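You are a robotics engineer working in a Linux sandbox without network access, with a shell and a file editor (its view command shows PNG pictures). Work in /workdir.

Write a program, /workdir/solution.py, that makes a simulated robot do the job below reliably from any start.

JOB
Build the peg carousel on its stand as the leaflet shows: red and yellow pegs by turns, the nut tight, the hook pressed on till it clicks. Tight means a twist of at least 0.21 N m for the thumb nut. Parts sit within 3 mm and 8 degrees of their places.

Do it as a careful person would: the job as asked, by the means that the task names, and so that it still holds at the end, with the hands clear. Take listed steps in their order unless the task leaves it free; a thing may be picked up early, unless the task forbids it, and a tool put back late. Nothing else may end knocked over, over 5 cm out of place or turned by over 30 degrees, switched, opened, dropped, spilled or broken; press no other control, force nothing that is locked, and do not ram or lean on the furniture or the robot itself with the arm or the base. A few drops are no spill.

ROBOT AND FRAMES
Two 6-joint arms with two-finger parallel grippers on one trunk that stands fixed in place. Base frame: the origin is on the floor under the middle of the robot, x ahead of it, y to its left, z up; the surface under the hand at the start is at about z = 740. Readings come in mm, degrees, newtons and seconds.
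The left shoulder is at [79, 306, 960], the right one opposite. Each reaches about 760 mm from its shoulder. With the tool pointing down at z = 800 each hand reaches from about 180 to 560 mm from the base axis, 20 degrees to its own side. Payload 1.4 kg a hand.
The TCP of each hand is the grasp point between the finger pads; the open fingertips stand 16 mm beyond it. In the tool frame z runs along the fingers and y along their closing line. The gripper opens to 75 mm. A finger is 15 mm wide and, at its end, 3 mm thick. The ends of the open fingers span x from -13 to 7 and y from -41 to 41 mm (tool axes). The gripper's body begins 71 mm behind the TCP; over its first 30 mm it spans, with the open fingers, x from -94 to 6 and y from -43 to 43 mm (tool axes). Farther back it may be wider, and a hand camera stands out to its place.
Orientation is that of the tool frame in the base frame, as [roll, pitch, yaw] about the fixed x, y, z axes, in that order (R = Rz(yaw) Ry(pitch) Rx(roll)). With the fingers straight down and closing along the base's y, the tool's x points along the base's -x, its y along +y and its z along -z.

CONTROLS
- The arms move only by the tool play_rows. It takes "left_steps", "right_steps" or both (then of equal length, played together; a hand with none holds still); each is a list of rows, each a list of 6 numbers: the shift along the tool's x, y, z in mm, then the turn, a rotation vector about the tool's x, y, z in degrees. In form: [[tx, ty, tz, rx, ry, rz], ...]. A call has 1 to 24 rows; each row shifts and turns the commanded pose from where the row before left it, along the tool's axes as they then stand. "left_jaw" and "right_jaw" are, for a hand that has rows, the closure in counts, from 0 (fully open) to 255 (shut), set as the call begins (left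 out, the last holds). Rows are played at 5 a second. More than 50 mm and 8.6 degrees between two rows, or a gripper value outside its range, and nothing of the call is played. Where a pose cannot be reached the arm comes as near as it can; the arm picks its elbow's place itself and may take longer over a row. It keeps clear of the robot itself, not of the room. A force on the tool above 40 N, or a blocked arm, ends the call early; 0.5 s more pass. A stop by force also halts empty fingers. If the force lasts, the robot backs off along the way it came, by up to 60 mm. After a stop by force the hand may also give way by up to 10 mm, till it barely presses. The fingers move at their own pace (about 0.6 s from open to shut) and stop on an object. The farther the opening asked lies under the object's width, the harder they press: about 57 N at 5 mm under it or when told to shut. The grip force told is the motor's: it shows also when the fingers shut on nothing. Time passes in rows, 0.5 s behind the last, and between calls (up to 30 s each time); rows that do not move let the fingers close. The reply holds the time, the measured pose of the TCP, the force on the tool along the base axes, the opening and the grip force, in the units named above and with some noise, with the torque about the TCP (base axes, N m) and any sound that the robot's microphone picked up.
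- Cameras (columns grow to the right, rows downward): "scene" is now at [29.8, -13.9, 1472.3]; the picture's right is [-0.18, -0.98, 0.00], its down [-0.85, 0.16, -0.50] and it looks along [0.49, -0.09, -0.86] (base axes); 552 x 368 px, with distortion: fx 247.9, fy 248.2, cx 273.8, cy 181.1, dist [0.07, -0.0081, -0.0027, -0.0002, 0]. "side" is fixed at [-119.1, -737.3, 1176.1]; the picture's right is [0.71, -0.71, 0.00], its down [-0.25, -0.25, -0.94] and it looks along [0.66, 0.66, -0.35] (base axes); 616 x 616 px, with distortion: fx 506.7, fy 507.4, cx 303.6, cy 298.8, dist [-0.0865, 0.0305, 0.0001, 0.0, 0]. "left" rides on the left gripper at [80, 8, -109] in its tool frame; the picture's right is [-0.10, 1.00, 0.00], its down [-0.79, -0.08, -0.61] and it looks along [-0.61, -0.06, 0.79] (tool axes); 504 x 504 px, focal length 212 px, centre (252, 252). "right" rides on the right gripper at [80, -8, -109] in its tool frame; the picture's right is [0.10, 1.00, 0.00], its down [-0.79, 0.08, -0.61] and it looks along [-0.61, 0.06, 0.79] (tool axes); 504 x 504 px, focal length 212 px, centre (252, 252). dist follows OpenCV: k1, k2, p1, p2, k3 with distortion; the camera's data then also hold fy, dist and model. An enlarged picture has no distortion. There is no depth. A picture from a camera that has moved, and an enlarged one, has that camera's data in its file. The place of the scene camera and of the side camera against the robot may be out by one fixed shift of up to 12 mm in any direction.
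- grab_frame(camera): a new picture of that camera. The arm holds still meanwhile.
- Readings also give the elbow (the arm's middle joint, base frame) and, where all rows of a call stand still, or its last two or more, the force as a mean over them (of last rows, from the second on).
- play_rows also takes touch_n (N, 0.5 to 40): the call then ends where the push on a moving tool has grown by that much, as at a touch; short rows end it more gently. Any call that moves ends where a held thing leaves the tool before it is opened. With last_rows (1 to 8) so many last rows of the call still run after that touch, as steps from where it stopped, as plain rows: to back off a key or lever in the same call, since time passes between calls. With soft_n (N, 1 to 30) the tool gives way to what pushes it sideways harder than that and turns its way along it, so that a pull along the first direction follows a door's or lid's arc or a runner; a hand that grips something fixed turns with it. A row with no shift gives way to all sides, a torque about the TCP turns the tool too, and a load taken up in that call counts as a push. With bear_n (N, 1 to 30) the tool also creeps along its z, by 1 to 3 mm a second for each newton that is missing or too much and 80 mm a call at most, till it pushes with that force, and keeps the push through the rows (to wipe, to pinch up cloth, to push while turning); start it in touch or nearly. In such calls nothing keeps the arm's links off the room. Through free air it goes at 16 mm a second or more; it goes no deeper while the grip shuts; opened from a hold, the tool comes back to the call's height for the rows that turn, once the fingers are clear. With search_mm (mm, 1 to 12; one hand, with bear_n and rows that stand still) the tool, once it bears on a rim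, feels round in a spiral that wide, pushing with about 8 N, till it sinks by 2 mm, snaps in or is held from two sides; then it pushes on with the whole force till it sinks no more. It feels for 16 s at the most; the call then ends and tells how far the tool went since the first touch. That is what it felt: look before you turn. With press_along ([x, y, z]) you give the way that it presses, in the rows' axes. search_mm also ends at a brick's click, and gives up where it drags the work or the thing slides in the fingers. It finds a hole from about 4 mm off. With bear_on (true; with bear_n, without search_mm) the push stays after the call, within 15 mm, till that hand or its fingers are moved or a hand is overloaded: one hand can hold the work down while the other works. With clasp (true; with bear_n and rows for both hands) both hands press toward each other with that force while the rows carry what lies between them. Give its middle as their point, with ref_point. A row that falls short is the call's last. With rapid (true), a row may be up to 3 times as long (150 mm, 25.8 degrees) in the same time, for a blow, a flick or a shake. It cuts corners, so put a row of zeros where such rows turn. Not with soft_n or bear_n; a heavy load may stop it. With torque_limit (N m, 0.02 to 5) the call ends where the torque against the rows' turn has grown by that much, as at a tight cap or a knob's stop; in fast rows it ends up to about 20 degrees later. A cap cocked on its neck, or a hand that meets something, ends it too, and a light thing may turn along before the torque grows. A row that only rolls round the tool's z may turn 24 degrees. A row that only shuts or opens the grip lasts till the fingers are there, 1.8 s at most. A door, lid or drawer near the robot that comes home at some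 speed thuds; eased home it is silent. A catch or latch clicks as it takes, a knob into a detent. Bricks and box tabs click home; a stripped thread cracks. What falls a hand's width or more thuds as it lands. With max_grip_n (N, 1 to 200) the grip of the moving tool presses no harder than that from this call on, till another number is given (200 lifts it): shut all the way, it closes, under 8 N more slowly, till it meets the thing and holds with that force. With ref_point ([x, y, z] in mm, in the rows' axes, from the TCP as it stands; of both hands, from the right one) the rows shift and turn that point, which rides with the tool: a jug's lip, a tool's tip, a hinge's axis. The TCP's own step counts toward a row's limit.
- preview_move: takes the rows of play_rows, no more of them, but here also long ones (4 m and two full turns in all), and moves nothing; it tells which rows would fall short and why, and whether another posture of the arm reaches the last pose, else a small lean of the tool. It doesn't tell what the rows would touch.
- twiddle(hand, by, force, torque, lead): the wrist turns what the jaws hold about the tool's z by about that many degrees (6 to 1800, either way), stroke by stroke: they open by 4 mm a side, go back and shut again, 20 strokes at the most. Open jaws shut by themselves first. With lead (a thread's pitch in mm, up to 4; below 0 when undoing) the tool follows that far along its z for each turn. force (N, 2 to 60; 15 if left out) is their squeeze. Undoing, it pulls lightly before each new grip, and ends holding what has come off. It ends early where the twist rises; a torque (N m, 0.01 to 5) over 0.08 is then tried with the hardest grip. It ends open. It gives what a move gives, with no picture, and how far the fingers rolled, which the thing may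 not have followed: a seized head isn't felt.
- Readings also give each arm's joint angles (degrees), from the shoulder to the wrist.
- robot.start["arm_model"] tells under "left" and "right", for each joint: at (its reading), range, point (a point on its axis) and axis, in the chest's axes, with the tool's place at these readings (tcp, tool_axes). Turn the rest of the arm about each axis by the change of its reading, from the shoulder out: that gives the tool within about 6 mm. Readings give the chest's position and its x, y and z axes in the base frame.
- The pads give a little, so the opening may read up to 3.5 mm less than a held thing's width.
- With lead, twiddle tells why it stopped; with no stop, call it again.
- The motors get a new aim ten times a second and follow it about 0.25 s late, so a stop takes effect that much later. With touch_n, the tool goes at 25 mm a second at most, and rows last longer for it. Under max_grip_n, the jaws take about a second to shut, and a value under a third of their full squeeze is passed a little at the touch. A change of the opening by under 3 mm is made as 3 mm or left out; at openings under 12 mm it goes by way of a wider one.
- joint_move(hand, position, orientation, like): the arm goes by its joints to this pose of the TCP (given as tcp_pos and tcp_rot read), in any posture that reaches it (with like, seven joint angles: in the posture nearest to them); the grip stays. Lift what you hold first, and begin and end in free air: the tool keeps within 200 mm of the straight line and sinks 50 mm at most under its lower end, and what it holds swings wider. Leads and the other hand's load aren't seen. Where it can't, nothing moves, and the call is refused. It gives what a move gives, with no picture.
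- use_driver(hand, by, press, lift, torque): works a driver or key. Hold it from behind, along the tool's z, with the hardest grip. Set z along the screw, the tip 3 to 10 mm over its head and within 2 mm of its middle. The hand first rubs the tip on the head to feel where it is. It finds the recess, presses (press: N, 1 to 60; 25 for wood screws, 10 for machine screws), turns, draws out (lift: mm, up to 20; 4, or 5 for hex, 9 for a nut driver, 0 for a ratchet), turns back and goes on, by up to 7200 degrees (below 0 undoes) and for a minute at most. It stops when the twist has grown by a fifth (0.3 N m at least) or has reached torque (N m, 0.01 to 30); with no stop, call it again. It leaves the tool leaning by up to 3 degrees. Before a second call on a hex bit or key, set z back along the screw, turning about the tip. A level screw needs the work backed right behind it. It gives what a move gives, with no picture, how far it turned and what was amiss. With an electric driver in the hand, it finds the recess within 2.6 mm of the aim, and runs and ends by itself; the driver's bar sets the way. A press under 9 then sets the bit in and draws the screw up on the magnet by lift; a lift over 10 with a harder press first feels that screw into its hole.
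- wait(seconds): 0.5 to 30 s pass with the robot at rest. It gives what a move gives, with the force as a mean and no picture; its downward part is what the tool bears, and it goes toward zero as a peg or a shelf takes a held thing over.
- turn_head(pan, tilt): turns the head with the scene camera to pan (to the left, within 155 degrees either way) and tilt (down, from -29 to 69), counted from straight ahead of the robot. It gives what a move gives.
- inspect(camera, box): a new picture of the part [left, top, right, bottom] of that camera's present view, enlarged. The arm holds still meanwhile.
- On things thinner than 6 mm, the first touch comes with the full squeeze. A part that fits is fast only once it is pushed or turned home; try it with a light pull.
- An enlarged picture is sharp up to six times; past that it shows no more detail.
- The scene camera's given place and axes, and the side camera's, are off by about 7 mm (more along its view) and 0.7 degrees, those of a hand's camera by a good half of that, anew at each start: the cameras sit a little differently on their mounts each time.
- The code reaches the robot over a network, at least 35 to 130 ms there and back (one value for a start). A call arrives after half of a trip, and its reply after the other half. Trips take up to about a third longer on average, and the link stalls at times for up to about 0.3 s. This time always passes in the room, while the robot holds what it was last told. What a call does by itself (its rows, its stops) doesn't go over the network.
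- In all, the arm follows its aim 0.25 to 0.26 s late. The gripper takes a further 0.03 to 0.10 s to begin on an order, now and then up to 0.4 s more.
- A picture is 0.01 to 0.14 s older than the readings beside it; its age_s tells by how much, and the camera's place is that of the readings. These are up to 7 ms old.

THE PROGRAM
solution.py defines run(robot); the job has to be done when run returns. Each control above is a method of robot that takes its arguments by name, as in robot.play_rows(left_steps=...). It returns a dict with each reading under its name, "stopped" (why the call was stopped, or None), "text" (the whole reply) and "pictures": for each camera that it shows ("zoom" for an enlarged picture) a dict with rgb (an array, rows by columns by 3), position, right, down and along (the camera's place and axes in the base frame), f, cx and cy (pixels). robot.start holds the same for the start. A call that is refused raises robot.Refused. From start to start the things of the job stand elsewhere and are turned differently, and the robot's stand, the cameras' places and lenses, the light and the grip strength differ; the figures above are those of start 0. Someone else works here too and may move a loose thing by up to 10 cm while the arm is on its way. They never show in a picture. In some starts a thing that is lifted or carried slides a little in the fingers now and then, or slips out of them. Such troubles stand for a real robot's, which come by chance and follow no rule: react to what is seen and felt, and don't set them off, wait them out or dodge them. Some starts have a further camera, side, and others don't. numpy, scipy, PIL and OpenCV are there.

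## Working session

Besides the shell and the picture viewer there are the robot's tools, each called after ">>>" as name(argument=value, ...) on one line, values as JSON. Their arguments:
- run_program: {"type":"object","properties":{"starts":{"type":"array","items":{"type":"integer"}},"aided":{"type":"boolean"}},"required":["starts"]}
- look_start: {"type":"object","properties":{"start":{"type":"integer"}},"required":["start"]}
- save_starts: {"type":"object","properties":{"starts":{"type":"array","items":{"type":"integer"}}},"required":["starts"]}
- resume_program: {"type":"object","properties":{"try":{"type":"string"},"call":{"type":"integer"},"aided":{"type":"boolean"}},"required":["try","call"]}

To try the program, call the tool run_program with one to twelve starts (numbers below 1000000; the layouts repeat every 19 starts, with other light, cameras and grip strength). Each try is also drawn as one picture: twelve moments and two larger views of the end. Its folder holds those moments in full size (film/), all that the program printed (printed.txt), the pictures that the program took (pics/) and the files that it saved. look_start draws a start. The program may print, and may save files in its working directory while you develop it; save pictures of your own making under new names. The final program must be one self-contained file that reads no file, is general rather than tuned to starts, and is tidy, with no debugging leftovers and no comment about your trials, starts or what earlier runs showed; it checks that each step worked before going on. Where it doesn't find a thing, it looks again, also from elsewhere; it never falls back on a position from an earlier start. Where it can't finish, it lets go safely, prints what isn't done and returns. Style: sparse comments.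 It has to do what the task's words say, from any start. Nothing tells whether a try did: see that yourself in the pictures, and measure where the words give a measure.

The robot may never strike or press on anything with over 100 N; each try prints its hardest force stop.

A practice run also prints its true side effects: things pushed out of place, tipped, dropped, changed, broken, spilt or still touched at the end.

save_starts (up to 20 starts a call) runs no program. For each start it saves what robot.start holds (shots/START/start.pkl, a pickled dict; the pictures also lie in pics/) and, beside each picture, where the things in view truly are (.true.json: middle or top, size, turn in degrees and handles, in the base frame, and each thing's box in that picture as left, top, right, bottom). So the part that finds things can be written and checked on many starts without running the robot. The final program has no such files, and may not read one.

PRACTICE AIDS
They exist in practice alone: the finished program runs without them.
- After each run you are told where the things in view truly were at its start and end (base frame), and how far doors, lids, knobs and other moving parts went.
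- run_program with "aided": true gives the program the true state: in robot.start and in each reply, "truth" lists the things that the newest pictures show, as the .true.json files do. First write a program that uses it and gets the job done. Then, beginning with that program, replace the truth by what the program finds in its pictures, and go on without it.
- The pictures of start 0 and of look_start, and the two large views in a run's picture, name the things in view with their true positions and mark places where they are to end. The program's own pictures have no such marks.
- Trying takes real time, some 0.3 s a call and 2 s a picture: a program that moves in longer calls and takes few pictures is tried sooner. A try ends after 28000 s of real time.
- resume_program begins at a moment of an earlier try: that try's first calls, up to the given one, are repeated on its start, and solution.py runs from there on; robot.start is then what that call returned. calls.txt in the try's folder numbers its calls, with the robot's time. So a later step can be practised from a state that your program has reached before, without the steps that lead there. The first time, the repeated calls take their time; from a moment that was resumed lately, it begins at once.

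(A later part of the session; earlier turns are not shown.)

```bash
cd /workdir && sed -n '/^def plan_slide/,$p' src/h_route.py; sed -n '/def slide/,/^    def /p' src/j_skill.py
```

```text
def plan_slide(planner, part):
    """How to slide a part to where it can be grasped: a hand, its pose at the first touch and a shift; or None."""
    cloud, own = planner.world.cloud(part), SKINS[part.shape][::3]
    snug = min(part_room(part.kind, part.T[None], cloud)[0], 2)
    options, ends, costs = [], [], []
    for touch, way, poses in strokes(part):
        P = apply(poses, own)
        height = (P[..., 2] - floor_height(P)).min(1)
        inside = (P[..., :2] > [MAT_X[0] - 5, WORK_Y[0] + 20]).all((1, 2)) & (P[..., :2] < [WORK_X[1], WORK_Y[1] - 20]).all((1, 2))
        rub = snug - part_room(part.kind, poses, cloud)
        for n in {min(n, len(poses) - 1) for n in (4, 7, 11, 18, 26)}:
            if inside[n] and height[:n + 1].min() > min(height[0], 0) - 2:
                options.append((touch, way, 5.0 * n))
                ends.append(shifted(poses[n], -max(height[n] - height[0], 0) * EZ))
                costs.append(n / 30 + gap(poses[n], part.T)[1] / 60 + 3.0 * (rub[:n + 1].max() > 1.5))
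    if not ends:
        return None
    grasps = GRASPS[part.kind]
    grasps = grasps[planner.rng.permutation(len(grasps))[:800]]
    stops = Stops(planner, grasps, np.array(ends), 30, np.r_[cloud, CAROUSELS[part.kind]])
    worth = grasps.cost + 2.0 * (grasps.grade == ROUGH)
    shoulders = apply(inv(planner.world.kit), np.array(list(ARM_BASE.values())))
    centres = apply(np.array([part.T] + ends), part.shape.centre)
    awkward = np.abs(np.linalg.norm(centres[:, None, :2] - shoulders[:, :2], axis=2).min(1) - 450)
    hopeless = DETOUR + awkward[1:] / 50 - np.array([length for *_, length in options]) / 100
    hopeless[awkward[1:] > max(awkward[0], 90)] = NEVER
    bound = costs + np.minimum((stops.cost + worth).min((1, 2)), hopeless)
    best = (NEVER, None)
    for s in np.argsort(bound):
        if bound[s] >= best[0] - 0.5:
            break
        cost = costs[s] + min((stops.checked(s) + worth).min(), hopeless[s])
        if cost < best[0] - 0.5:
            touch, way, length = options[s]
            effort, hand, T = finger_stroke(planner, part, touch, way, length, cloud)
            best = min(best, (cost + effort, (hand, T, way * length)), key=lambda b: b[0])
    note('slide', part.kind, '%.1f' % best[0], best[1] and (best[1][0], best[1][1][:3, 2], apply(inv(part.T) @ best[1][1], TIP * EZ), best[1][2]))  #DBG
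    return best[1]
    def slide(self, part, hand, T, shift):
        """Slide a part with the tips of the shut fingers, which first touch it at pose T."""
        arm, touch, pushing = self.arms[hand], inv(part.T) @ T, part.kind != 'cover'
        run_up = -RUN_UP * unit(shift) if pushing else 3 * EZ
        self.planner.failed[hand].append(T)
        part.moves += 1
        self.approach(arm, shifted(T, run_up), 40)
        self.examine(arm, part)
        moved = (apply(part.T @ touch, TIP * EZ) - apply(T, TIP * EZ)) * [1, 1, not pushing]
        # Between fixed things the fingers keep to their planned line.
        if stroke_room(shifted(T, moved)[None], run_up, shift, self.world.cloud(part))[0] < 2:
            aside = moved - (moved @ unit(shift)) * unit(shift)
            if np.linalg.norm(aside) > 3:
                return
            moved -= aside
        if np.linalg.norm(moved) > 12 or gap(part.T @ touch, T)[1] > 25 and pushing:
            return
        T = shifted(T, moved)
        arm.jaw(0, 10)
        arm.line(backed(shifted(T, run_up), 12), step=7)
        arm.line(shifted(T, run_up), step=4)
        arm.settle(shifted(T, run_up), TIP * EZ, near=(1.2, 1.2, 0.8), lean=1.5, tries=4)
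        along = np.r_[np.zeros(3), np.linspace(0, 1, int(np.linalg.norm(shift) / 4) + 2)]
        path = arm.joints(shifted(np.array([T] * len(along)), along[:, None] * shift))[0]
        aims = [q + arm.lead(q, TIP * EZ, -EZ * DRAG_FORCE * min(n / 3, not pushing)) for n, q in enumerate(path)]
        arm.follow(aims, free=False, touch_n=15)
        # The joints' friction can pass for a touch, so a stroke that ends early gets a second go.
        reached = np.abs(path - arm.q).sum(1).argmin()
        if reached < len(path) - 3:
            arm.follow(aims[reached:], free=False, touch_n=15)
        note('slid', offset_from(arm.tool(), shifted(T, shift), TIP * EZ), arm.force)  #DBG
        arm.line(shifted(arm.tool(), -3 * unit(shift) if pushing else 6 * EZ), step=3)
        arm.line(backed(arm.tool(), LOOK_BACK), step=7)
        part.T = part.lay = shifted(part.T, shift)
        self.survey()
```

```bash
cd /workdir && grep -E " (slide arm|slid|TROUBLE|survey|examine arm|plan arm) " runs/042_start147/out.txt | awk '$1<1150' | grep -vE "inf (None|cpu)" | sed -E "s/\('(cover|hook|nut|red|yellow)', \[[^]]*\], [0-9]+\),? ?//g; s/array//g" | cut -c1-175 | awk '$1>380 || /slide|TROUBLE/'
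```

```text
94 195s TROUBLE a arm slipped out  
384 709s plan arm held  right fit 0.1 cpu 0.0 
406 736s plan arm [152. 228.   8.]  left pass 5.6 cpu 0.5 
412 751s examine arm mean 0.70 sup 0.35 14 [-9.9   3.32  7.44 -1.59  0.81  6.16]  [v129]
415 759s examine arm mean 0.88 sup 0.25 31 [ 55.4  -54.89  -0.13  14.49  68.4   24.63]  [v131]
415 759s TROUBLE a arm is not where it was  
430 770s survey [('arm', [169.0, 224.0, -0.0], 0)]  [v132]
430 770s slide arm 12.6 ('left', ([ 0.68, -0.39, -0.62]), ([121.69,  -5.1 ,  -1.83]), ([-7.65, 18.48,  0.  ])) 
435 811s examine arm mean 0.87 sup 0.79 0 [0.17 0.18 0.07 0.25 1.9  0.35]  [v134]
439 821s slid [ 1.28 -2.05  0.21 -0.19 -0.62 -0.26] [ 6.1 -2.1 -2.4] 
456 834s survey [('arm', [170.0, 236.0, -0.0], 0)]  [v135]
456 834s slide arm 13.8 ('left', ([ 0.68, -0.39, -0.62]), ([122.14,  -5.35,  -0.7 ]), ([-7.65, 18.48,  0.  ])) 
461 869s examine arm mean 0.89 sup 0.79 0 [ 0.3  -0.13 -0.45  0.29  0.97  0.47]  [v137]
467 881s slid [ 1.54 -0.95 -0.98 -0.28 -0.29 -0.03] [ 6.4 -2.5 -2.9] 
484 893s survey [('arm', [173.0, 248.0, -0.0], 0)]  [v138]
484 893s slide arm 12.3 ('left', ([ 0.58, -0.33, -0.74]), ([118.97,  -7.79,  -0.65]), ([ 0., 55.,  0.])) 
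489 928s examine arm mean 0.92 sup 0.81 0 [-0.64 -0.18  0.29  0.32 -2.91  0.71]  [v140]
493 939s slid [-0.7  -2.24 -1.95 -0.06  0.04 -0.24] [ 5.8 -2.2 -1.3] 
510 952s survey [('arm', [179.0, 290.0, 0.0], 0)]  [v141]
510 952s slide arm 12.1 ('left', ([ 0.79,  0.  , -0.62]), ([-16.08,   2.14,  -7.08]), ([ -0., -20.,   0.])) 
516 992s examine arm mean 0.88 sup 0.76 0 [ 0.24  0.6  -0.35  0.03  0.31  0.18]  [v143]
522 1006s slid [ 0.9  -0.44  2.45 -0.24 -0.26 -0.19] [-1.   1.1  0.5] 
539 1018s survey [('arm', [164.0, 278.0, -0.0], 0)]  [v145]
539 1018s slide arm 11.3 ('left', ([ 0.65, -0.17, -0.74]), ([116.31,  -7.47,   7.4 ]), ([ 0., 35.,  0.])) 
544 1045s examine arm mean 0.88 sup 0.86 0 [ 1.07 -0.47  0.18  0.5  -1.09  0.27]  [v147]
552 1059s slid [ 0.38 -1.11 -2.14 -0.02  0.16 -0.18] [ 6.3 -1.6 -1.5] 
569 1072s survey [('arm', [168.0, 301.0, -0.0], 0)]  [v148]
569 1072s slide arm 11.1 ('left', ([ 0.58, -0.33, -0.74]), ([115.32,  -5.19,  11.46]), ([ 0., 35.,  0.])) 
574 1101s examine arm mean 0.90 sup 0.79 0 [ 0.21 -0.11 -0.35 -0.04  0.13  0.01]  [v150]
582 1115s slid [ 0.83 -0.68 -1.56  0.16 -0.25 -0.14] [ 4.6  0.2 -2.5] 
599 1127s survey [('arm', [172.0, 310.0, -0.0], 2)]  [v151]
599 1127s slide arm 11.6 ('left', ([ 0.65, -0.17, -0.74]), ([93.85, -6.13, 13.99]), ([ 0., 20.,  0.])) 
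604 1159s examine arm mean 0.89 sup 0.86 0 [-0.63  0.59  0.66  0.36 -1.17 -0.2 ]  [v153]
612 1172s slid [ 0.28 -3.06 -1.15 -0.1  -0.01 -0.23] [ 7.1 -2.8 -1.2] 
629 1185s survey [('arm', [173.0, 323.0, -0.0], 2)]  [v154]
629 1185s slide arm 11.5 ('left', ([ 0.79,  0.  , -0.62]), ([-13.44,   0.44, -14.13]), ([ -7.65, -18.48,   0.  ])) 
635 1221s examine arm mean 0.85 sup 0.74 5 [ 1.   -0.4  -0.55  0.06 -0.02 -0.26]  [v156]
642 1238s slid [ 2.48  1.35  2.89  0.08 -0.72  0.05] [ 7.5  0.1 -3. ] 
659 1250s survey [('arm', [155.0, 307.0, 0.0], 0)]  [v158]
659 1250s slide arm 12.8 ('left', ([ 0.58, -0.33, -0.74]), ([120.97,  -4.63,   3.28]), ([ 0., 20.,  0.])) 
664 1273s examine arm mean 0.51 sup 0.80 1 [-0.55  0.5   0.15  0.21  0.69  0.68]  [v160]
677 1296s slid [ 2.06 -3.79 -0.38 -0.27 -0.64 -0.37] [ 1.   0.1 -2. ] 
694 1307s survey [('arm', [158.0, 321.0, -0.0], 0)]  [v161]
694 1307s slide arm 12.5 ('left', ([ 0.67,  0.  , -0.74]), ([116.21,  -7.69,   7.36]), ([ 0., 35.,  0.])) 
699 1330s examine arm mean 0.64 sup 0.80 0 [0.15 0.09 0.18 0.73 0.61 0.69]  [v163]
704 1346s slid [ 0.9  -5.19 -0.84 -0.23 -0.26 -0.35] [ 6.2 -1.6 -1.3] 
721 1358s survey [('arm', [154.0, 351.0, 0.0], 2)]  [v164]
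721 1358s slide arm 14.4 ('left', ([ 0.65, -0.17, -0.74]), ([118.55,   5.33,   9.8 ]), ([-7.65, 18.48,  0.  ])) 
726 1383s examine arm mean 0.74 sup 0.79 27 [  4.78   0.23   0.05  -8.93 178.15  -6.78]  [v166]
726 1383s slide arm 15.3 ('left', ([ 0.58,  0.33, -0.74]), ([120.27,  -5.3 ,   1.03]), ([-7.65, 18.48,  0.  ])) 
731 1401s examine arm mean 0.46 sup 0.59 0 [ 1.05  0.51 -1.54 -0.54  0.79 -0.9 ]  [v168]
744 1421s slid [  8.21 -21.01  -1.34  -0.11  -0.33  -0.06] [-0.3 -0.5 -0.4] 
761 1432s survey [('arm', [154.0, 351.0, 0.0], 1)]  [v170]
761 1432s slide arm 15.5 ('left', ([ 0.65, -0.17, -0.74]), ([26.24,  0.4 , -4.11]), ([ 0., 20.,  0.])) 
766 1457s examine arm mean 0.58 sup 0.68 36 [  5.05   1.41  -0.46  -7.4  178.47  -8.07]  [v172]
766 1457s slide arm 15.8 ('left', ([ 0.65, -0.17, -0.74]), ([119.44,  -5.72,   0.77]), ([-7.65, 18.48,  0.  ])) 
769 1467s examine arm mean 0.73 sup 0.77 0 [-0.29 -0.94  0.45  0.57  0.19  0.82]  [v174]
777 1484s slid [ 2.54 -4.74 -1.17 -0.15 -0.37 -0.45] [ 7.3 -1.7 -2.1] 
794 1495s survey [('arm', [157.0, 366.0, 2.0], 4)]  [v175]
794 1495s slide arm 3.4 ('left', ([ 0.68, -0.39, -0.62]), ([79.38, 10.62,  1.44]), ([  7.65, -18.48,   0.  ])) 
799 1522s examine arm mean 0.53 sup 0.56 29 [  3.95  -2.24  -2.42 -11.74  88.39  -4.72]  [v177]
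799 1522s plan arm [161. 364.  -0.]  left take 20.5 cpu 0.0 
803 1533s examine arm mean 0.84 sup 0.71 0 [-0.87  1.72  0.23  0.29 -0.2   0.15]  [v179]
821 1555s TROUBLE the fingers do not get round a arm  
836 1564s survey [('arm', [164.0, 365.0, -0.0], 0)]  [v180]
836 1564s slide arm 13.0 ('left', ([ 0.76,  0.2 , -0.62]), ([ 16.  ,   0.11, -25.62]), ([-18.48,   7.65,   0.  ])) 
842 1591s examine arm mean 0.86 sup 0.76 25 [ 0.5   0.49 -0.02 -0.12  0.68 -0.13]  [v182]
853 1610s slid [ 21.5  -10.51  -0.55  -0.03  -0.69  -0.32] [-1.7  0.3 -0.1] 
870 1621s survey [('arm', [159.0, 365.0, 2.0], 4)]  [v184]
870 1621s slide arm 12.7 ('left', ([ 0.65,  0.17, -0.74]), ([ 69.67, -18.2 ,   4.76]), ([ -7.65, -18.48,   0.  ])) 
875 1644s examine arm mean 0.63 sup 0.73 29 [  3.28   0.2   -3.66 -13.67  88.42  -3.97]  [v186]
875 1644s slide arm 12.8 ('left', ([ 0.65,  0.17, -0.74]), ([ 13.28,  -1.73, -16.63]), ([-18.48,   7.65,   0.  ])) 
879 1662s examine arm mean 0.83 sup 0.68 0 [ 0.41  0.83  1.17 -0.36  0.34 -0.4 ]  [v188]
886 1678s slid [ 6.74 -3.16  5.73 -0.37 -1.74 -0.38] [ 7.4 -0.9 -1.7] 
903 1690s survey [('arm', [154.0, 369.0, 7.0], 3)]  [v189]
903 1690s plan arm [154. 369.   7.]  left take 23.8 cpu 0.1 
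908 1712s examine arm mean 0.76 sup 0.67 34 [ 8.66  2.53 -7.93 -8.26 -2.43 -8.61]  [v191]
908 1712s slide arm 13.9 ('left', ([ 0.65,  0.17, -0.74]), ([114.  ,  -5.51,  10.4 ]), ([ 0., 35.,  0.])) 
914 1737s examine arm mean 0.78 sup 0.82 0 [-0.4  -0.71 -0.39  0.38  1.89  1.22]  [v193]
924 1758s slid [ 0.33 -3.15 -0.7  -0.26  0.09 -0.3 ] [ 7.7 -0.3 -1.1] 
941 1769s survey [('arm', [167.0, 381.0, -0.0], 3)]  [v195]
941 1769s slide arm 11.1 ('left', ([ 0.76, -0.2 , -0.62]), ([97.25, -3.71, 13.05]), ([ 0., 35.,  0.])) 
946 1804s examine arm mean 0.87 sup 0.68 0 [ 1.47  0.82 -0.9  -0.84  0.06 -0.49]  [v197]
951 1820s slid [-0.66 -0.47 -0.8  -0.13  0.34  0.01] [-3.2 -0.5  0.9] 
968 1832s survey [('arm', [172.0, 397.0, 0.0], 2)]  [v198]
968 1832s slide arm 11.7 ('left', ([ 0.76,  0.2 , -0.62]), ([60.09, -1.98, 15.97]), ([-13.39,  32.34,   0.  ])) 
973 1873s examine arm mean 0.88 sup 0.72 0 [ 1.62  1.09 -0.74 -1.92  1.4  -0.27]  [v200]
977 1887s slid [ 0.2  -0.67 -1.15 -0.09  0.04 -0.05] [11.4 -1.2 -3.9] 
994 1898s survey [('arm', [180.0, 402.0, 1.0], 1)]  [v201]
994 1898s slide arm 12.4 ('left', ([ 0.56,  0.56, -0.62]), ([55.03, -1.27, 15.54]), ([-7.65, 18.48,  0.  ])) 
999 1940s examine arm mean 0.59 sup 0.73 0 [-3.07 -0.5  -0.56 -0.89  2.02  5.  ]  [v203]
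1005 1954s slid [-0.71 -1.15 -2.17 -0.24  0.35 -0.17] [ 7.8 -0.2 -2.9] 
1022 1966s survey [('arm', [183.0, 403.0, 1.0], 1)]  [v204]
1022 1966s slide arm 12.9 ('left', ([ 0.79,  0.  , -0.62]), ([78.52,  0.24, 15.14]), ([-7.65, 18.48,  0.  ])) 
1027 2007s examine arm mean 0.65 sup 0.63 0 [ 2.2   1.45 -1.31 -2.21  0.03 -0.96]  [v206]
1040 2026s slid [  6.74 -21.43  -3.52   0.09   0.39  -0.43] [0.8 0.3 0.3] 
1057 2037s survey [('arm', [183.0, 403.0, 0.0], 1)]  [v207]
1057 2037s slide arm 13.1 ('left', ([ 0.79,  0.  , -0.62]), ([77.74, -0.78, 16.51]), ([ 0., 20.,  0.])) 
1062 2079s examine arm mean 0.66 sup 0.63 0 [ 2.91  0.74 -1.19 -0.3  -1.14 -0.59]  [v209]
1066 2092s slid [-1.44 -1.17 -3.15 -0.18 -0.12  0.01] [-2.6  0.1  0.4] 
1083 2104s survey [('arm', [189.0, 413.0, 1.0], 1)]  [v210]
1083 2104s slide arm 14.9 ('left', ([ 0.76,  0.2 , -0.62]), ([68.34, -3.46, 18.27]), ([-7.65, 18.48,  0.  ])) 
1088 2146s examine arm mean 0.61 sup 0.60 0 [ 2.41  1.29 -0.7   0.64 -0.52  0.28]  [v212]
1097 2164s slid [  5.83 -16.54   0.08   0.09  -0.07  -0.01] [-0.2  0.1 -0.4] 
1114 2176s survey [('arm', [191.0, 414.0, 1.0], 1)]  [v213]
1114 2176s slide arm 15.8 ('left', ([ 0.76,  0.2 , -0.62]), ([56.83, -2.05, 17.02]), ([-14.14,  14.14,   0.  ])) 
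1119 2218s examine arm mean 0.58 sup 0.60 0 [ 1.38  2.02 -1.2  -0.76 -0.61 -0.25]  [v215]
1126 2232s slid [ 2.37 -2.97 -0.07 -0.31 -0.12 -0.38] [ 8.9 -1.3 -2.9] 
1143 2244s survey [('arm', [178.0, 430.0, -1.0], 0)]  [v216]
1149 2284s examine arm mean 0.59 sup 0.61 31 [ 14.34 -12.87   0.49   1.37  -0.16   3.77]  [v219]
1149 2284s TROUBLE a arm is out of reach  
```

```bash
cd /workdir && sed -n '/^def strokes/,/^def plan_slide/p' src/h_route.py; sed -n 1,148p src/g_room.py | grep -nE "WORK_|LEAFLET|def |clutter" | cut -c1-170; grep -n "WORK_X, \|WORK_Y =" src/*.py
```

```text
def strokes(part):
    """Yields a point for the fingertips, a way, and the part's pose after each 5 mm of that way.

    The cover is drawn along by its top, any other part is pushed from behind."""
    P = apply(part.T, SKINS[part.shape])
    middle, inertia = P.mean(0), P[:, :2].var(0).sum()
    for way in COMPASS:
        if part.kind == 'cover':
            for touch in apply(part.T, np.r_[circle(10.5, 15.3, 4), circle(32, 3.2, 6)]):
                yield touch, way, shifted(np.array([part.T] * 27), np.arange(27)[:, None] * 5 * way)
            continue
        for aside in np.array([0, -1, 1, -2, 2, -3, 3, -4.5, 4.5, -6, 6]) * np.sqrt(inertia) / 4:
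            across = (P - middle) @ np.cross(EZ, way) - aside
            near = P[np.abs(across) < 4]
            if len(near) and across.min() < -3 and across.max() > 3:
                touch, poses = middle + aside * np.cross(EZ, way) + ((near - middle) @ way).min() * way, [part.T]
                touch[2] = max(near[:, 2].min() + 1, floor_height(touch - RUN_UP * way) + 2.5, floor_height(touch) + 2.5)
                while len(poses) < 23 and gap(poses[-1], part.T)[1] < 80:
                    at, centre = apply(poses[-1] @ inv(part.T), np.array([touch, middle]))
                    lever = (at - centre) * [1, 1, 0]
                    turn = np.degrees(np.cross(lever, 5 * way)[2] / (inertia + lever @ lever))
                    poses.append(shifted(turned(poses[-1], rot(EZ, turn), at), 5 * way))
                yield touch, way, np.array(poses)


def stroke_room(T, run_up, shift, cloud):
    """The room that shut fingers have as they come, make a stroke and leave, for each pose at the first touch."""
    room = np.full(len(T), 8.0)
    for X in ([backed(shifted(T, end), back) for back in (0, 15, 35, LOOK_BACK) for end in (run_up, shift)]
              + [shifted(T, share * shift) for share in np.arange(0, 1, 7 / np.linalg.norm(shift))]):
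        k = np.flatnonzero(room > 2)
        if len(k):
            room[k] = np.minimum(room[k], np.minimum(gripper_room(X[k], 0, cloud), 4 * floor_room(X[k], 0)))
    return room


def finger_stroke(planner, part, touch, way, length, cloud):
    """The cheapest way for shut fingers to make a stroke: the cost, the hand and its pose at the first touch."""
    pushing = part.kind != 'cover'
    tips = TIPS @ np.swapaxes(LEANS, 1, 2)
    share = np.exp(tips @ (way * pushing - EZ) / 1.5)[..., None]
    T = pose(LEANS, touch - np.c_[((share * tips).sum(1) / share.sum(1))[:, :2], tips[..., 2].min(1)])
    run_up, own, early = -RUN_UP * way if pushing else 3 * EZ, cloud_of([part.body]), np.zeros(len(T))
    # Fingers that reach over a part meet it with their flanks, before their tips would.
    for _ in range(4 * pushing):
        early += 3 * (gripper_room(shifted(T, run_up - early[:, None] * way), 0, own) < 2.5)
    T = shifted(T, -early[:, None] * way)
    start, end = shifted(T, run_up), shifted(T, way * length)
    cost = np.array([planner.reach(hand, start, 20) + 0.5 * planner.reach(hand, end, 20) for hand in HANDS]) + early / 10
    k = np.flatnonzero(np.isfinite(cost).any(0))
    for back in (0, 15):
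        k = k[gripper_room(backed(start[k], back), 0, own) > 1.0]
    room = stroke_room(T[k], run_up, way * length, cloud)
    if not (room > 2).any():
        return NEVER, None, None
    cost = np.where(room > 2, cost[:, k] + (8 - room) / 6, NEVER)
    h, n = np.unravel_index(cost.argmin(), cost.shape)
    return cost[h, n], HANDS[h], T[k[n]]


def plan_slide(planner, part):
8:    def __init__(self, solids, step, reach=22.0):
20:    def cell(self, P):
23:    def at(self, P):
28:def skin(solids, spacing):
53:def both_fingers(P, opening):
58:def least(field, T, cloud, corners, fold=None):
75:def gripper_room(T, opening, cloud):
82:def part_room(kind, T, cloud):
86:def floor_room(T, opening):
93:def marked(P, margin=0.0):
97:def cloud_of(bodies, margin=0.0):
101:def gripper_cloud(T, opening):
108:    def __init__(self, kit, clutter):
110:        self.standing = [apply(kit, solid.points) for solid in clutter] + [PLATFORM]
113:    def move_kit(self, kit):
115:        self.kit, self.clutter = kit, [Solid(apply(inv(kit), points), PLAIN) for points in self.standing]
117:        self.fixed = np.r_[cloud_of([(STAND, STILL)]), marked(rim, -1.0), marked(skin(self.clutter, 12.0), 8.0)]
119:    def bodies(self, *without):
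122:    def loose(self):
125:    def built(self):
128:    def cloud(self, *without):
132:    def fitting_cloud(self, part):
138:    def move_hub(self, T):
144:    def wrist_room(self, hand, q):
147:        room = [MAST.depth(P)] + [s.depth(apply(inv(self.kit), P)) for s in self.clutter]
src/f_find.py:6:TABLE_HEIGHT, WORK_X, WORK_Y = 740.0, (-245.0, 300.0), (-530.0, 530.0)
src/i_see.py:58:        uv = View(wide, self.scene.T).pixel(block(WORK_X, WORK_Y, (TABLE_Z, 80)))
```

```bash
cd /workdir && awk '$1<=112' runs/042_start147/out.txt | grep -vE " (look|travel|board|scene|hub|watch) " | cut -c1-200 | sed -n 1,75p; for d in runs/03[2-7]_start{14,33,52,71,90,109,128} runs/02*_start{14,33,52,71}; do [ -f $d/out.txt ] && echo $d $(grep -c " slid " $d/out.txt) $(grep UNDONE $d/out.txt | cut -c1-60); done 2>/dev/null
```

```text
17 9s survey [('cover', [115.0, -287.0, 7.0], 0), ('hook', [68.0, -106.0, 7.0], 0), ('red', [-56.0, -113.0, 32.0], 0), ('red', [-55.0, -320.0, 38.0], 0), ('red', [-24.0, -269.0, 32.0], 0), ('yellow', 
19 31s mount left [-1.69 -2.49 -7.82  0.07 -0.12 -0.07] 0.92 0  [v002]
30 57s mount right [-3.39 -0.75 -5.76  0.05 -0.1   0.16] 0.94 0  [v006]
39 80s STATE 39 real 134 
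39 80s plan yellow [-184. -272.    8.] aside right stop 3.2 cpu 0.7 
42 90s in sight 1.00 
44 90s examine yellow mean 0.98 sup 0.99 0 [-2.02 -0.35  0.39  0.75 -7.03  4.12]  [v011]
44 90s replan 4.6 8.2 inf [ 0.  0. 30.] 
44 90s STATE 44 real 143 
44 90s plan yellow [-186. -273.    9.] aside right stop 3.9 cpu 0.7 
46 95s in sight 1.00 
48 95s examine yellow mean 0.98 sup 0.97 0 [ 0.32  1.11  0.07  1.53 -0.24  0.59]  [v013]
53 102s at 0.4 [-0.38  0.13 -0.19  0.01  0.25 -0.07] [-1.3 -0.2 -0.3] 
54 102s refit yellow [  0.86   0.05 196.  ] [-0.13  0.11  0.02 -0.21  0.41  0.21]  [v014]
55 104s grip width 9.5 of 10.0 [-0.56  0.05 -0.25  0.22 -0.14 -0.2 ] 
56 105s lift [-0.87  0.06 -0.73  0.    0.04 -0.  ] [-0.3 -0.2 -2.6] 
57 107s lift [ 0.16 -0.03  1.05 -0.02 -0.09  0.02] [ 0.4  0.5 -2.7] 
58 107s held yellow ['0.95'] [ 0.01  0.04 -1.5  -0.53 -0.68 -0.03] 0.95 1.0  [v015]
58 107s plan yellow held aside right stop 3.2 cpu 0.6 
61 112s held yellow ['0.92'] [ 0.25 -0.1  -1.06  0.02 -0.77 -0.04] 0.92 1.0  [v017]
64 119s STATE 64 real 174 
64 119s plan arm [149. 224.   9.]  left take inf cpu 0.0 
64 119s plan arm [149. 224.   9.]  left take inf cpu 0.0 
64 119s plan arm [149. 224.   9.]  left take 6.4 cpu 0.1 
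69 137s in sight 1.00 
71 137s examine arm mean 0.75 sup 0.74 36 [  2.41   4.24  -0.69 -21.12 -61.21   3.58]  [v019]
71 137s replan 16.3 64.8 inf [0. 0. 0.] 
71 137s STATE 71 real 192 
71 137s plan arm [152. 228.   8.]  left take inf cpu 0.0 
71 137s plan arm [152. 228.   8.]  left take inf cpu 0.0 
71 137s plan arm [152. 228.   8.]  left take 8.1 cpu 0.0 
72 144s in sight 1.00 
74 144s examine arm mean 0.77 sup 0.79 1 [-0.07 -0.48 -0.24  0.43 -0.15  0.13]  [v021]
74 144s replan 1.9 0.5 inf [ 0.  0. 30.] 
74 144s STATE 74 real 198 
74 144s plan arm [152. 227.   8.]  left take inf cpu 0.0 
74 144s plan arm [152. 227.   8.]  left take inf cpu 0.0 
74 144s plan arm [152. 227.   8.]  left take inf cpu 0.0 
74 144s plan arm [-135.  266.   15.]  left fit 4.2 cpu 6.0 
74 144s plan arm [  6. 126.   7.]  left fit 3.4 cpu 1.5 
75 165s in sight 0.00 
78 170s examine arm mean 0.31 sup 0.77 0 [ 0.44  0.98 -0.23 -0.79  0.77 -0.1 ]  [v023]
88 188s at 0.6 [ 0.13 -0.7   0.14 -0.13 -0.15 -0.04] [-0.4  0.8  0.1] 
89 188s refit arm [  0.85   0.   108.  ] [-0.39 -0.51 -0.96  0.17  0.05  0.54]  [v025]
90 190s grip width 11.1 of 12.0 [ 3.39 -0.88  3.52 -0.42 -0.52 -0.59] 
91 191s lift [-0.43  0.19 -3.    0.04  0.09  0.  ] [-1.9  1.4 -2.7] 
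92 193s !! play_rows stopped in row 4 (left hand): the held thing left the tool; the commanded pose is now the measured one [] 
92 193s relax 
94 195s lift [ 1.61 -0.64 -2.02 -0.07 -0.19  0.02] [-0.3  0.4  0.7] 
94 195s TROUBLE a arm slipped out  
94 195s STATE 94 real 290 
109 203s survey [('cover', [116.0, -288.0, 7.0], 0), ('hook', [68.0, -106.0, 8.0], 0), ('red', [-56.0, -113.0, 32.0], 0), ('red', [-55.0, -321.0, 37.0], 1), ('red', [-25.0, -269.0, 32.0], 0), ('yellow
109 203s STATE 109 real 350 
109 203s plan arm [  2. 128.   6.]  left stop 4.3 cpu 1.8 
112 233s in sight 0.32 
 
runs/032_start71 0 769 990s UNDONE ['1 x arm not in place', '3 x red not in pla
runs/033_start90 17 1679 3353s UNDONE []
runs/033_start109 20 2089 3699s UNDONE []
runs/034_start128 1 1350 2170s UNDONE []
runs/022_start14 1 note('UNDONE', w.build())
```

```bash
cd /workdir && ls src dev && wc -l src/*.py && cat dev/final.sh && ls runs | tail -30
```

```text
dev:
a1.py
a2.py
a3.py
a4.py
b_solid_old.py
bp.py
c.py
c2.py
ctx.sh
e1.py
e2.py
e_body.py
e_ik.py
ends.py
exp1.py
exp10.py
exp11.py
exp12.py
exp2.py
exp3.py
exp4.py
exp5.py
exp6.py
exp7.py
exp8.py
exp9.py
f1.py
f2.py
final.sh
full.py
full_s.py
fuzz1.txt
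g1.pkl
g1.py
g2.py
g3.py
g4.py
g5.py
g6.py
geo.py
k0.py
l5.py
lib.py
loc_006_start0.pkl
loc_006_start1.pkl
loc_006_start4.pkl
mk.sh
mont.py
nut1.py
p1.py
p2.py
p3.py
p4.py
p5.py
p6.py
p7.py
plot.py
q1.py
q10.py
q11.py
q12.py
q13.py
q14.py
q15.py
q16.py
q17.py
q18.py
q19.py
q2.py
q20.py
q21.py
q22.py
q23.py
q3.py
q4.py
q5.py
q6.py
q7.py
q8.py
q9.py
r1.py
r1_0.pkl
r1_1.pkl
r2.py
r3.py
r4.py
r5.py
r5_0.pkl
r5_1.pkl
r6.py
r7.py
rt.py
s1.py
s2.py
s3.py
s4.py
s5.py
src_022
src_024
src_026
src_029
src_030
src_031
src_031b
src_032
src_033
src_034
src_037
src_039
src_042
src_v1
sub.py
t1.py
t2.py
t3.py
t4.py
t5.py
t6.py
t7.py
tr.py
tr1.py
v.py
v2.py
worlds.pkl
x_search.py
x_sync.py
xp.py
yaws.py

src:
a_math.py
b_solid.py
c_model.py
d_vision.py
e_arm.py
f_find.py
g_room.py
h_plan.py
h_route.py
i_see.py
j_skill.py
k_fasten.py
l_job.py
m_run.py
   175 src/a_math.py
   127 src/b_solid.py
    89 src/c_model.py
   300 src/d_vision.py
   203 src/e_arm.py
   340 src/f_find.py
   148 src/g_room.py
   130 src/h_plan.py
   426 src/h_route.py
   514 src/i_see.py
   324 src/j_skill.py
   259 src/k_fasten.py
   203 src/l_job.py
    11 src/m_run.py
  3249 total
#!/bin/bash
cd /workdir; cat src/[a-m]_*.py | grep -v '#DBG$' | sed 's/^#FIN//' > solution.py; python3 -m py_compile solution.py; wc -l solution.py
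037_start97
037_start98
037_start99
038_start84
039_start110
039_start111
039_start113
039_start114
039_start115
039_start116
039_start117
039_start118
039_start119
039_start120
039_start121
039_start122
040_start118
041_start118
042_start123
042_start124
042_start125
042_start126
042_start127
042_start129
042_start130
042_start131
042_start132
042_start133
042_start134
042_start147
```

```bash
cd /workdir && dev/final.sh && cat src/l_job.py src/m_run.py
```

```text
3195 solution.py


# ---------------------------------------------------------------- the job

class Builder(Fitter):
    """Decides what to do next, till the carousel stands."""

    def open_places(self, kinds):
        filled = [p.place for p in self.world.parts]
        return [place for kind in kinds for place in PLACES[kind] if place not in filled]

    def seats(self, part):
        """The open seats for a part. The far arms go in first, as the near ones would be in the hand's way."""
        places = self.open_places([part.kind])
        if part.kind == 'arm':
            places = [p for p in places if abs(wrap(p[1])) == min(abs(wrap(a)) for _, a in places)]
        return [(place, T) for place in places for T in PLACES[part.kind][place]]

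    def plan(self, part, aside=False, holder=None):
        goals = np.array([self.seat(*seat) for seat in self.seats(part)])
        t = time.process_time()  #DBG
        leg = Route(self.planner, part, goals, holder).first_leg(aside)
        note('plan', part.kind, 'held' if holder else part.centre.round(), 'aside' * aside, leg.hand, leg.action, '%.1f' % leg.cost, 'cpu %.1f' % (time.process_time() - t))  #DBG
        return leg

    def lay(self, arm, target):
        """Put the held part on the mat or hang it in the rack. Returns whether it was let go."""
        if arm.held.kind in PEGS and hanging(target):
            drop = target[2, 3] - RACK_TOP
            return self.fit(arm, None, shifted(target, -drop * EZ), drop)
        return self.put_down(arm, target)

    def move(self, part, leg, aside=False):
        """Take a part up and bring it to its place, or to a spot from where it gets there more easily."""
        if not self.pick(part, leg):
            return
        arm, self.world.slack = self.arms[leg.hand], min(part.moves // 4, 2)
        for _ in range(7):
            leg = self.plan(part, aside, arm)
            if leg.cost == NEVER or leg.action == 'take':
                break
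            if leg.action == 'pass':
                arm = self.hand_over(arm, leg)
            elif self.lay(arm, leg.target) if leg.action == 'stop' else self.fit(arm, *self.seats(part)[leg.target], leg.detail):
                return
        raise Trouble(f'no way on with a {part.kind}')

    def perched(self, part):
        """Whether a part may fall: a peg that hangs by a corner of its head on the rack, or what teeters on the mat's rim."""
        x, y, z = part.centre
        if part.kind in PEGS and 29 < z < 46 and by_rack(part.centre, 27 if z > 34.5 else 21.5):
            return min(abs(x - slot) for slot in RACK_X) > 8
        inside = min(x - MAT_X[0], MAT_X[1] - x, MAT_Y[1] - abs(y))
        return part.kind != 'cover' and inside < 4 and 7 < z < 20 and apply(part.T, part.shape.corners)[:, 2].min() > TABLE_Z + 2

    def shut_in(self, part):
        """Whether the growing carousel would make a part hard to get at."""
        if np.hypot(*part.centre[:2]) > 260:
            return False
        cloud = self.world.cloud(part)
        now, later = (self.planner.takes(part, near).min() for near in (cloud, np.r_[cloud, CAROUSELS[part.kind]]))
        return later > (now + 0.5 if part.kind == 'arm' else max(now + 1.0, 3.2))

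    def make_room(self):
        """Move a part that is badly off where it is. Returns whether there was one."""
        loose = sorted((p for p in self.world.loose() if p.moves < 3), key=lambda p: p.centre[0])
        for part in loose:
            part.shaky |= self.perched(part)
        shaky = [p for p in loose if p.shaky]
        for parts, slack in ((shaky, 0), (shaky, 1), (shaky, 2), (filter(self.shut_in, loose), 0)):
            self.world.slack = slack
            for part in parts:
                leg = self.plan(part, part.kind != 'arm')
                if leg.cost < NEVER:
                    self.rescues += 1
                    self.move(part, leg, part.kind != 'arm')
                    return True
        return False

    def free(self, part):
        """Help a part that can't be taken: put a neighbour aside or slide it. Returns whether anything was tried."""
        near = [p for p in self.world.loose() if p is not part and np.linalg.norm(p.centre - part.centre) < 170]
        near.sort(key=lambda p: np.linalg.norm(p.centre - part.centre))
        for n, other in enumerate(near[:4]):
            if self.planner.takes(part, self.world.cloud(part, *near[:n + 1])).min() < NEVER:
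                leg = self.plan(other, aside=True)
                if leg.cost < NEVER:
                    self.move(other, leg, aside=True)
                    return True
        way = plan_slide(self.planner, part)
        if way:
            self.slide(part, *way)
        return bool(way)

    def step(self):
        """The kinds of part whose turn it is, or None."""
        slack = [p.kind for p in self.world.parts if p.place and p.kind in ('nut', 'hook') and not p.fast]
        return next((step for step in STEPS if self.open_places(step) or step[0] in slack), None)

    def advance(self, step):
        """Do the next thing for a step."""
        if not self.open_places(step):
            part = next(p for p in self.world.parts if p.kind in step and p.place)
            if part.kind == 'nut':
                return self.tighten(part)
            part.place = None
        if step == STEPS[0] and self.rescues < 14 and self.make_room():
            return
        due = [p for p in self.world.loose() if p.kind in step and self.open_places([p.kind])]
        if not due:
            missing = [kind for kind in step if self.open_places([kind])]
            if not self.search(missing):
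                raise Trouble(f'a {missing[0]} part is not found')
            return
        for slack in range(min(min(p.moves for p in due) // 4, 2), 4):
            self.world.slack = slack
            if self.move_easiest(due) or any(self.free(part) for part in due):
                return
        self.world.slack = 0
        for part in due:
            arm = self.peek(part.centre)
            if arm:
                self.examine(arm, part)
        raise Trouble(f'a {due[0].kind} is out of reach')

    def move_easiest(self, parts):
        """Move one of some parts toward its place. Returns whether there was a way."""
        best = (Leg(), None)
        for part in sorted(parts, key=lambda p: self.planner.takes(p, self.world.cloud(p)).min()):
            best = min(best, (self.plan(part), part), key=lambda b: b[0].cost)
            if best[0].cost < 3.5:
                break
        if best[1]:
            self.move(best[1], best[0])
        return bool(best[1])

    def clear(self):
        """Get the hands free and away from the work."""
        for arm in self.arms.values():
            if arm.held and arm.width < 3:
                arm.held = None
            if arm.held and self.caught(arm.held.kind, arm.load()):
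                arm.held.fast = arm.held.kind == 'hook'
                self.release(arm, arm.load(), (arm.held.kind, 0))
            if self.room(arm, arm.q[None])[0] < 10:
                if arm.squeeze > 2 and not arm.held:
                    arm.jaw(min(arm.width + 12, 75))
                for path in self.escapes(arm, arm.q)[:1]:
                    with contextlib.suppress(Trouble):
                        arm.follow(path[1:])
        for arm in self.arms.values():
            if arm.held:
                leg = self.plan(arm.held, True, arm)
                if not self.lay(arm, leg.target if leg.action == 'stop' else self.planner.lowest(arm)):
                    raise Trouble('a part could not be put down')

    def undone(self):
        if self.world is None:
            return ['nothing is built']
        missing = [f'{len(self.open_places([kind]))} x {kind} not in place' for kind in SHAPES if self.open_places([kind])]
        return missing + [f'{p.kind} not fast' for p in self.world.parts if p.kind in ('nut', 'hook') and p.place and not p.fast]

    def build(self):
        """Work till a look at the whole shows the job done."""
        troubles, troubled, checked = 0, False, STEPS[0]
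        for _ in range(200):
            save_state(self)  #DBG
            self.world.slack = 0
            try:
                step = self.step()
                if troubled or (step != checked and step in (STEPS[1], PEGS, None)):
                    self.clear()
                    self.survey()
                    troubled, checked = False, self.step()
                elif step:
                    self.advance(step)
                    self.streak = 0
                else:
                    return
            except self.mishaps as trouble:  #DBG
                note('TROUBLE', trouble, '' if isinstance(trouble, Trouble) else traceback.format_exc())  #DBG
#FIN            except self.mishaps:
                troubled, troubles, self.streak = True, troubles + 1, self.streak + 1
                if troubles > 40 or self.streak > 14:
                    raise
        raise Trouble('the work does not come to an end')

    def leave(self):
        """Put down what is held and take the hands away, as far as that goes."""
        for _ in range(3 * bool(self.world)):
            with contextlib.suppress(*self.mishaps):
                self.clear()
        for arm in self.arms.values():
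            with contextlib.suppress(*self.mishaps):
                if arm.held:
                    self.set_down(arm)
                if self.world:
                    self.park(arm)

    def set_down(self, arm):
        """Lower the held part onto whatever is under it and let go."""
        arm.line(shifted(arm.tool(), -EZ * apply(arm.load(), arm.held.shape.corners)[:, 2].min()), step=4, free=False, touch_n=8)
        self.release(arm, arm.load())


def run(robot):
    builder = Builder(robot)
    try:
        builder.begin()
        builder.build()
    except builder.mishaps as trouble:
        print('Giving up:', trouble)
        builder.leave()
    print('Not done: ' + ', '.join(builder.undone()) if builder.undone() else 'The carousel is built.')
```

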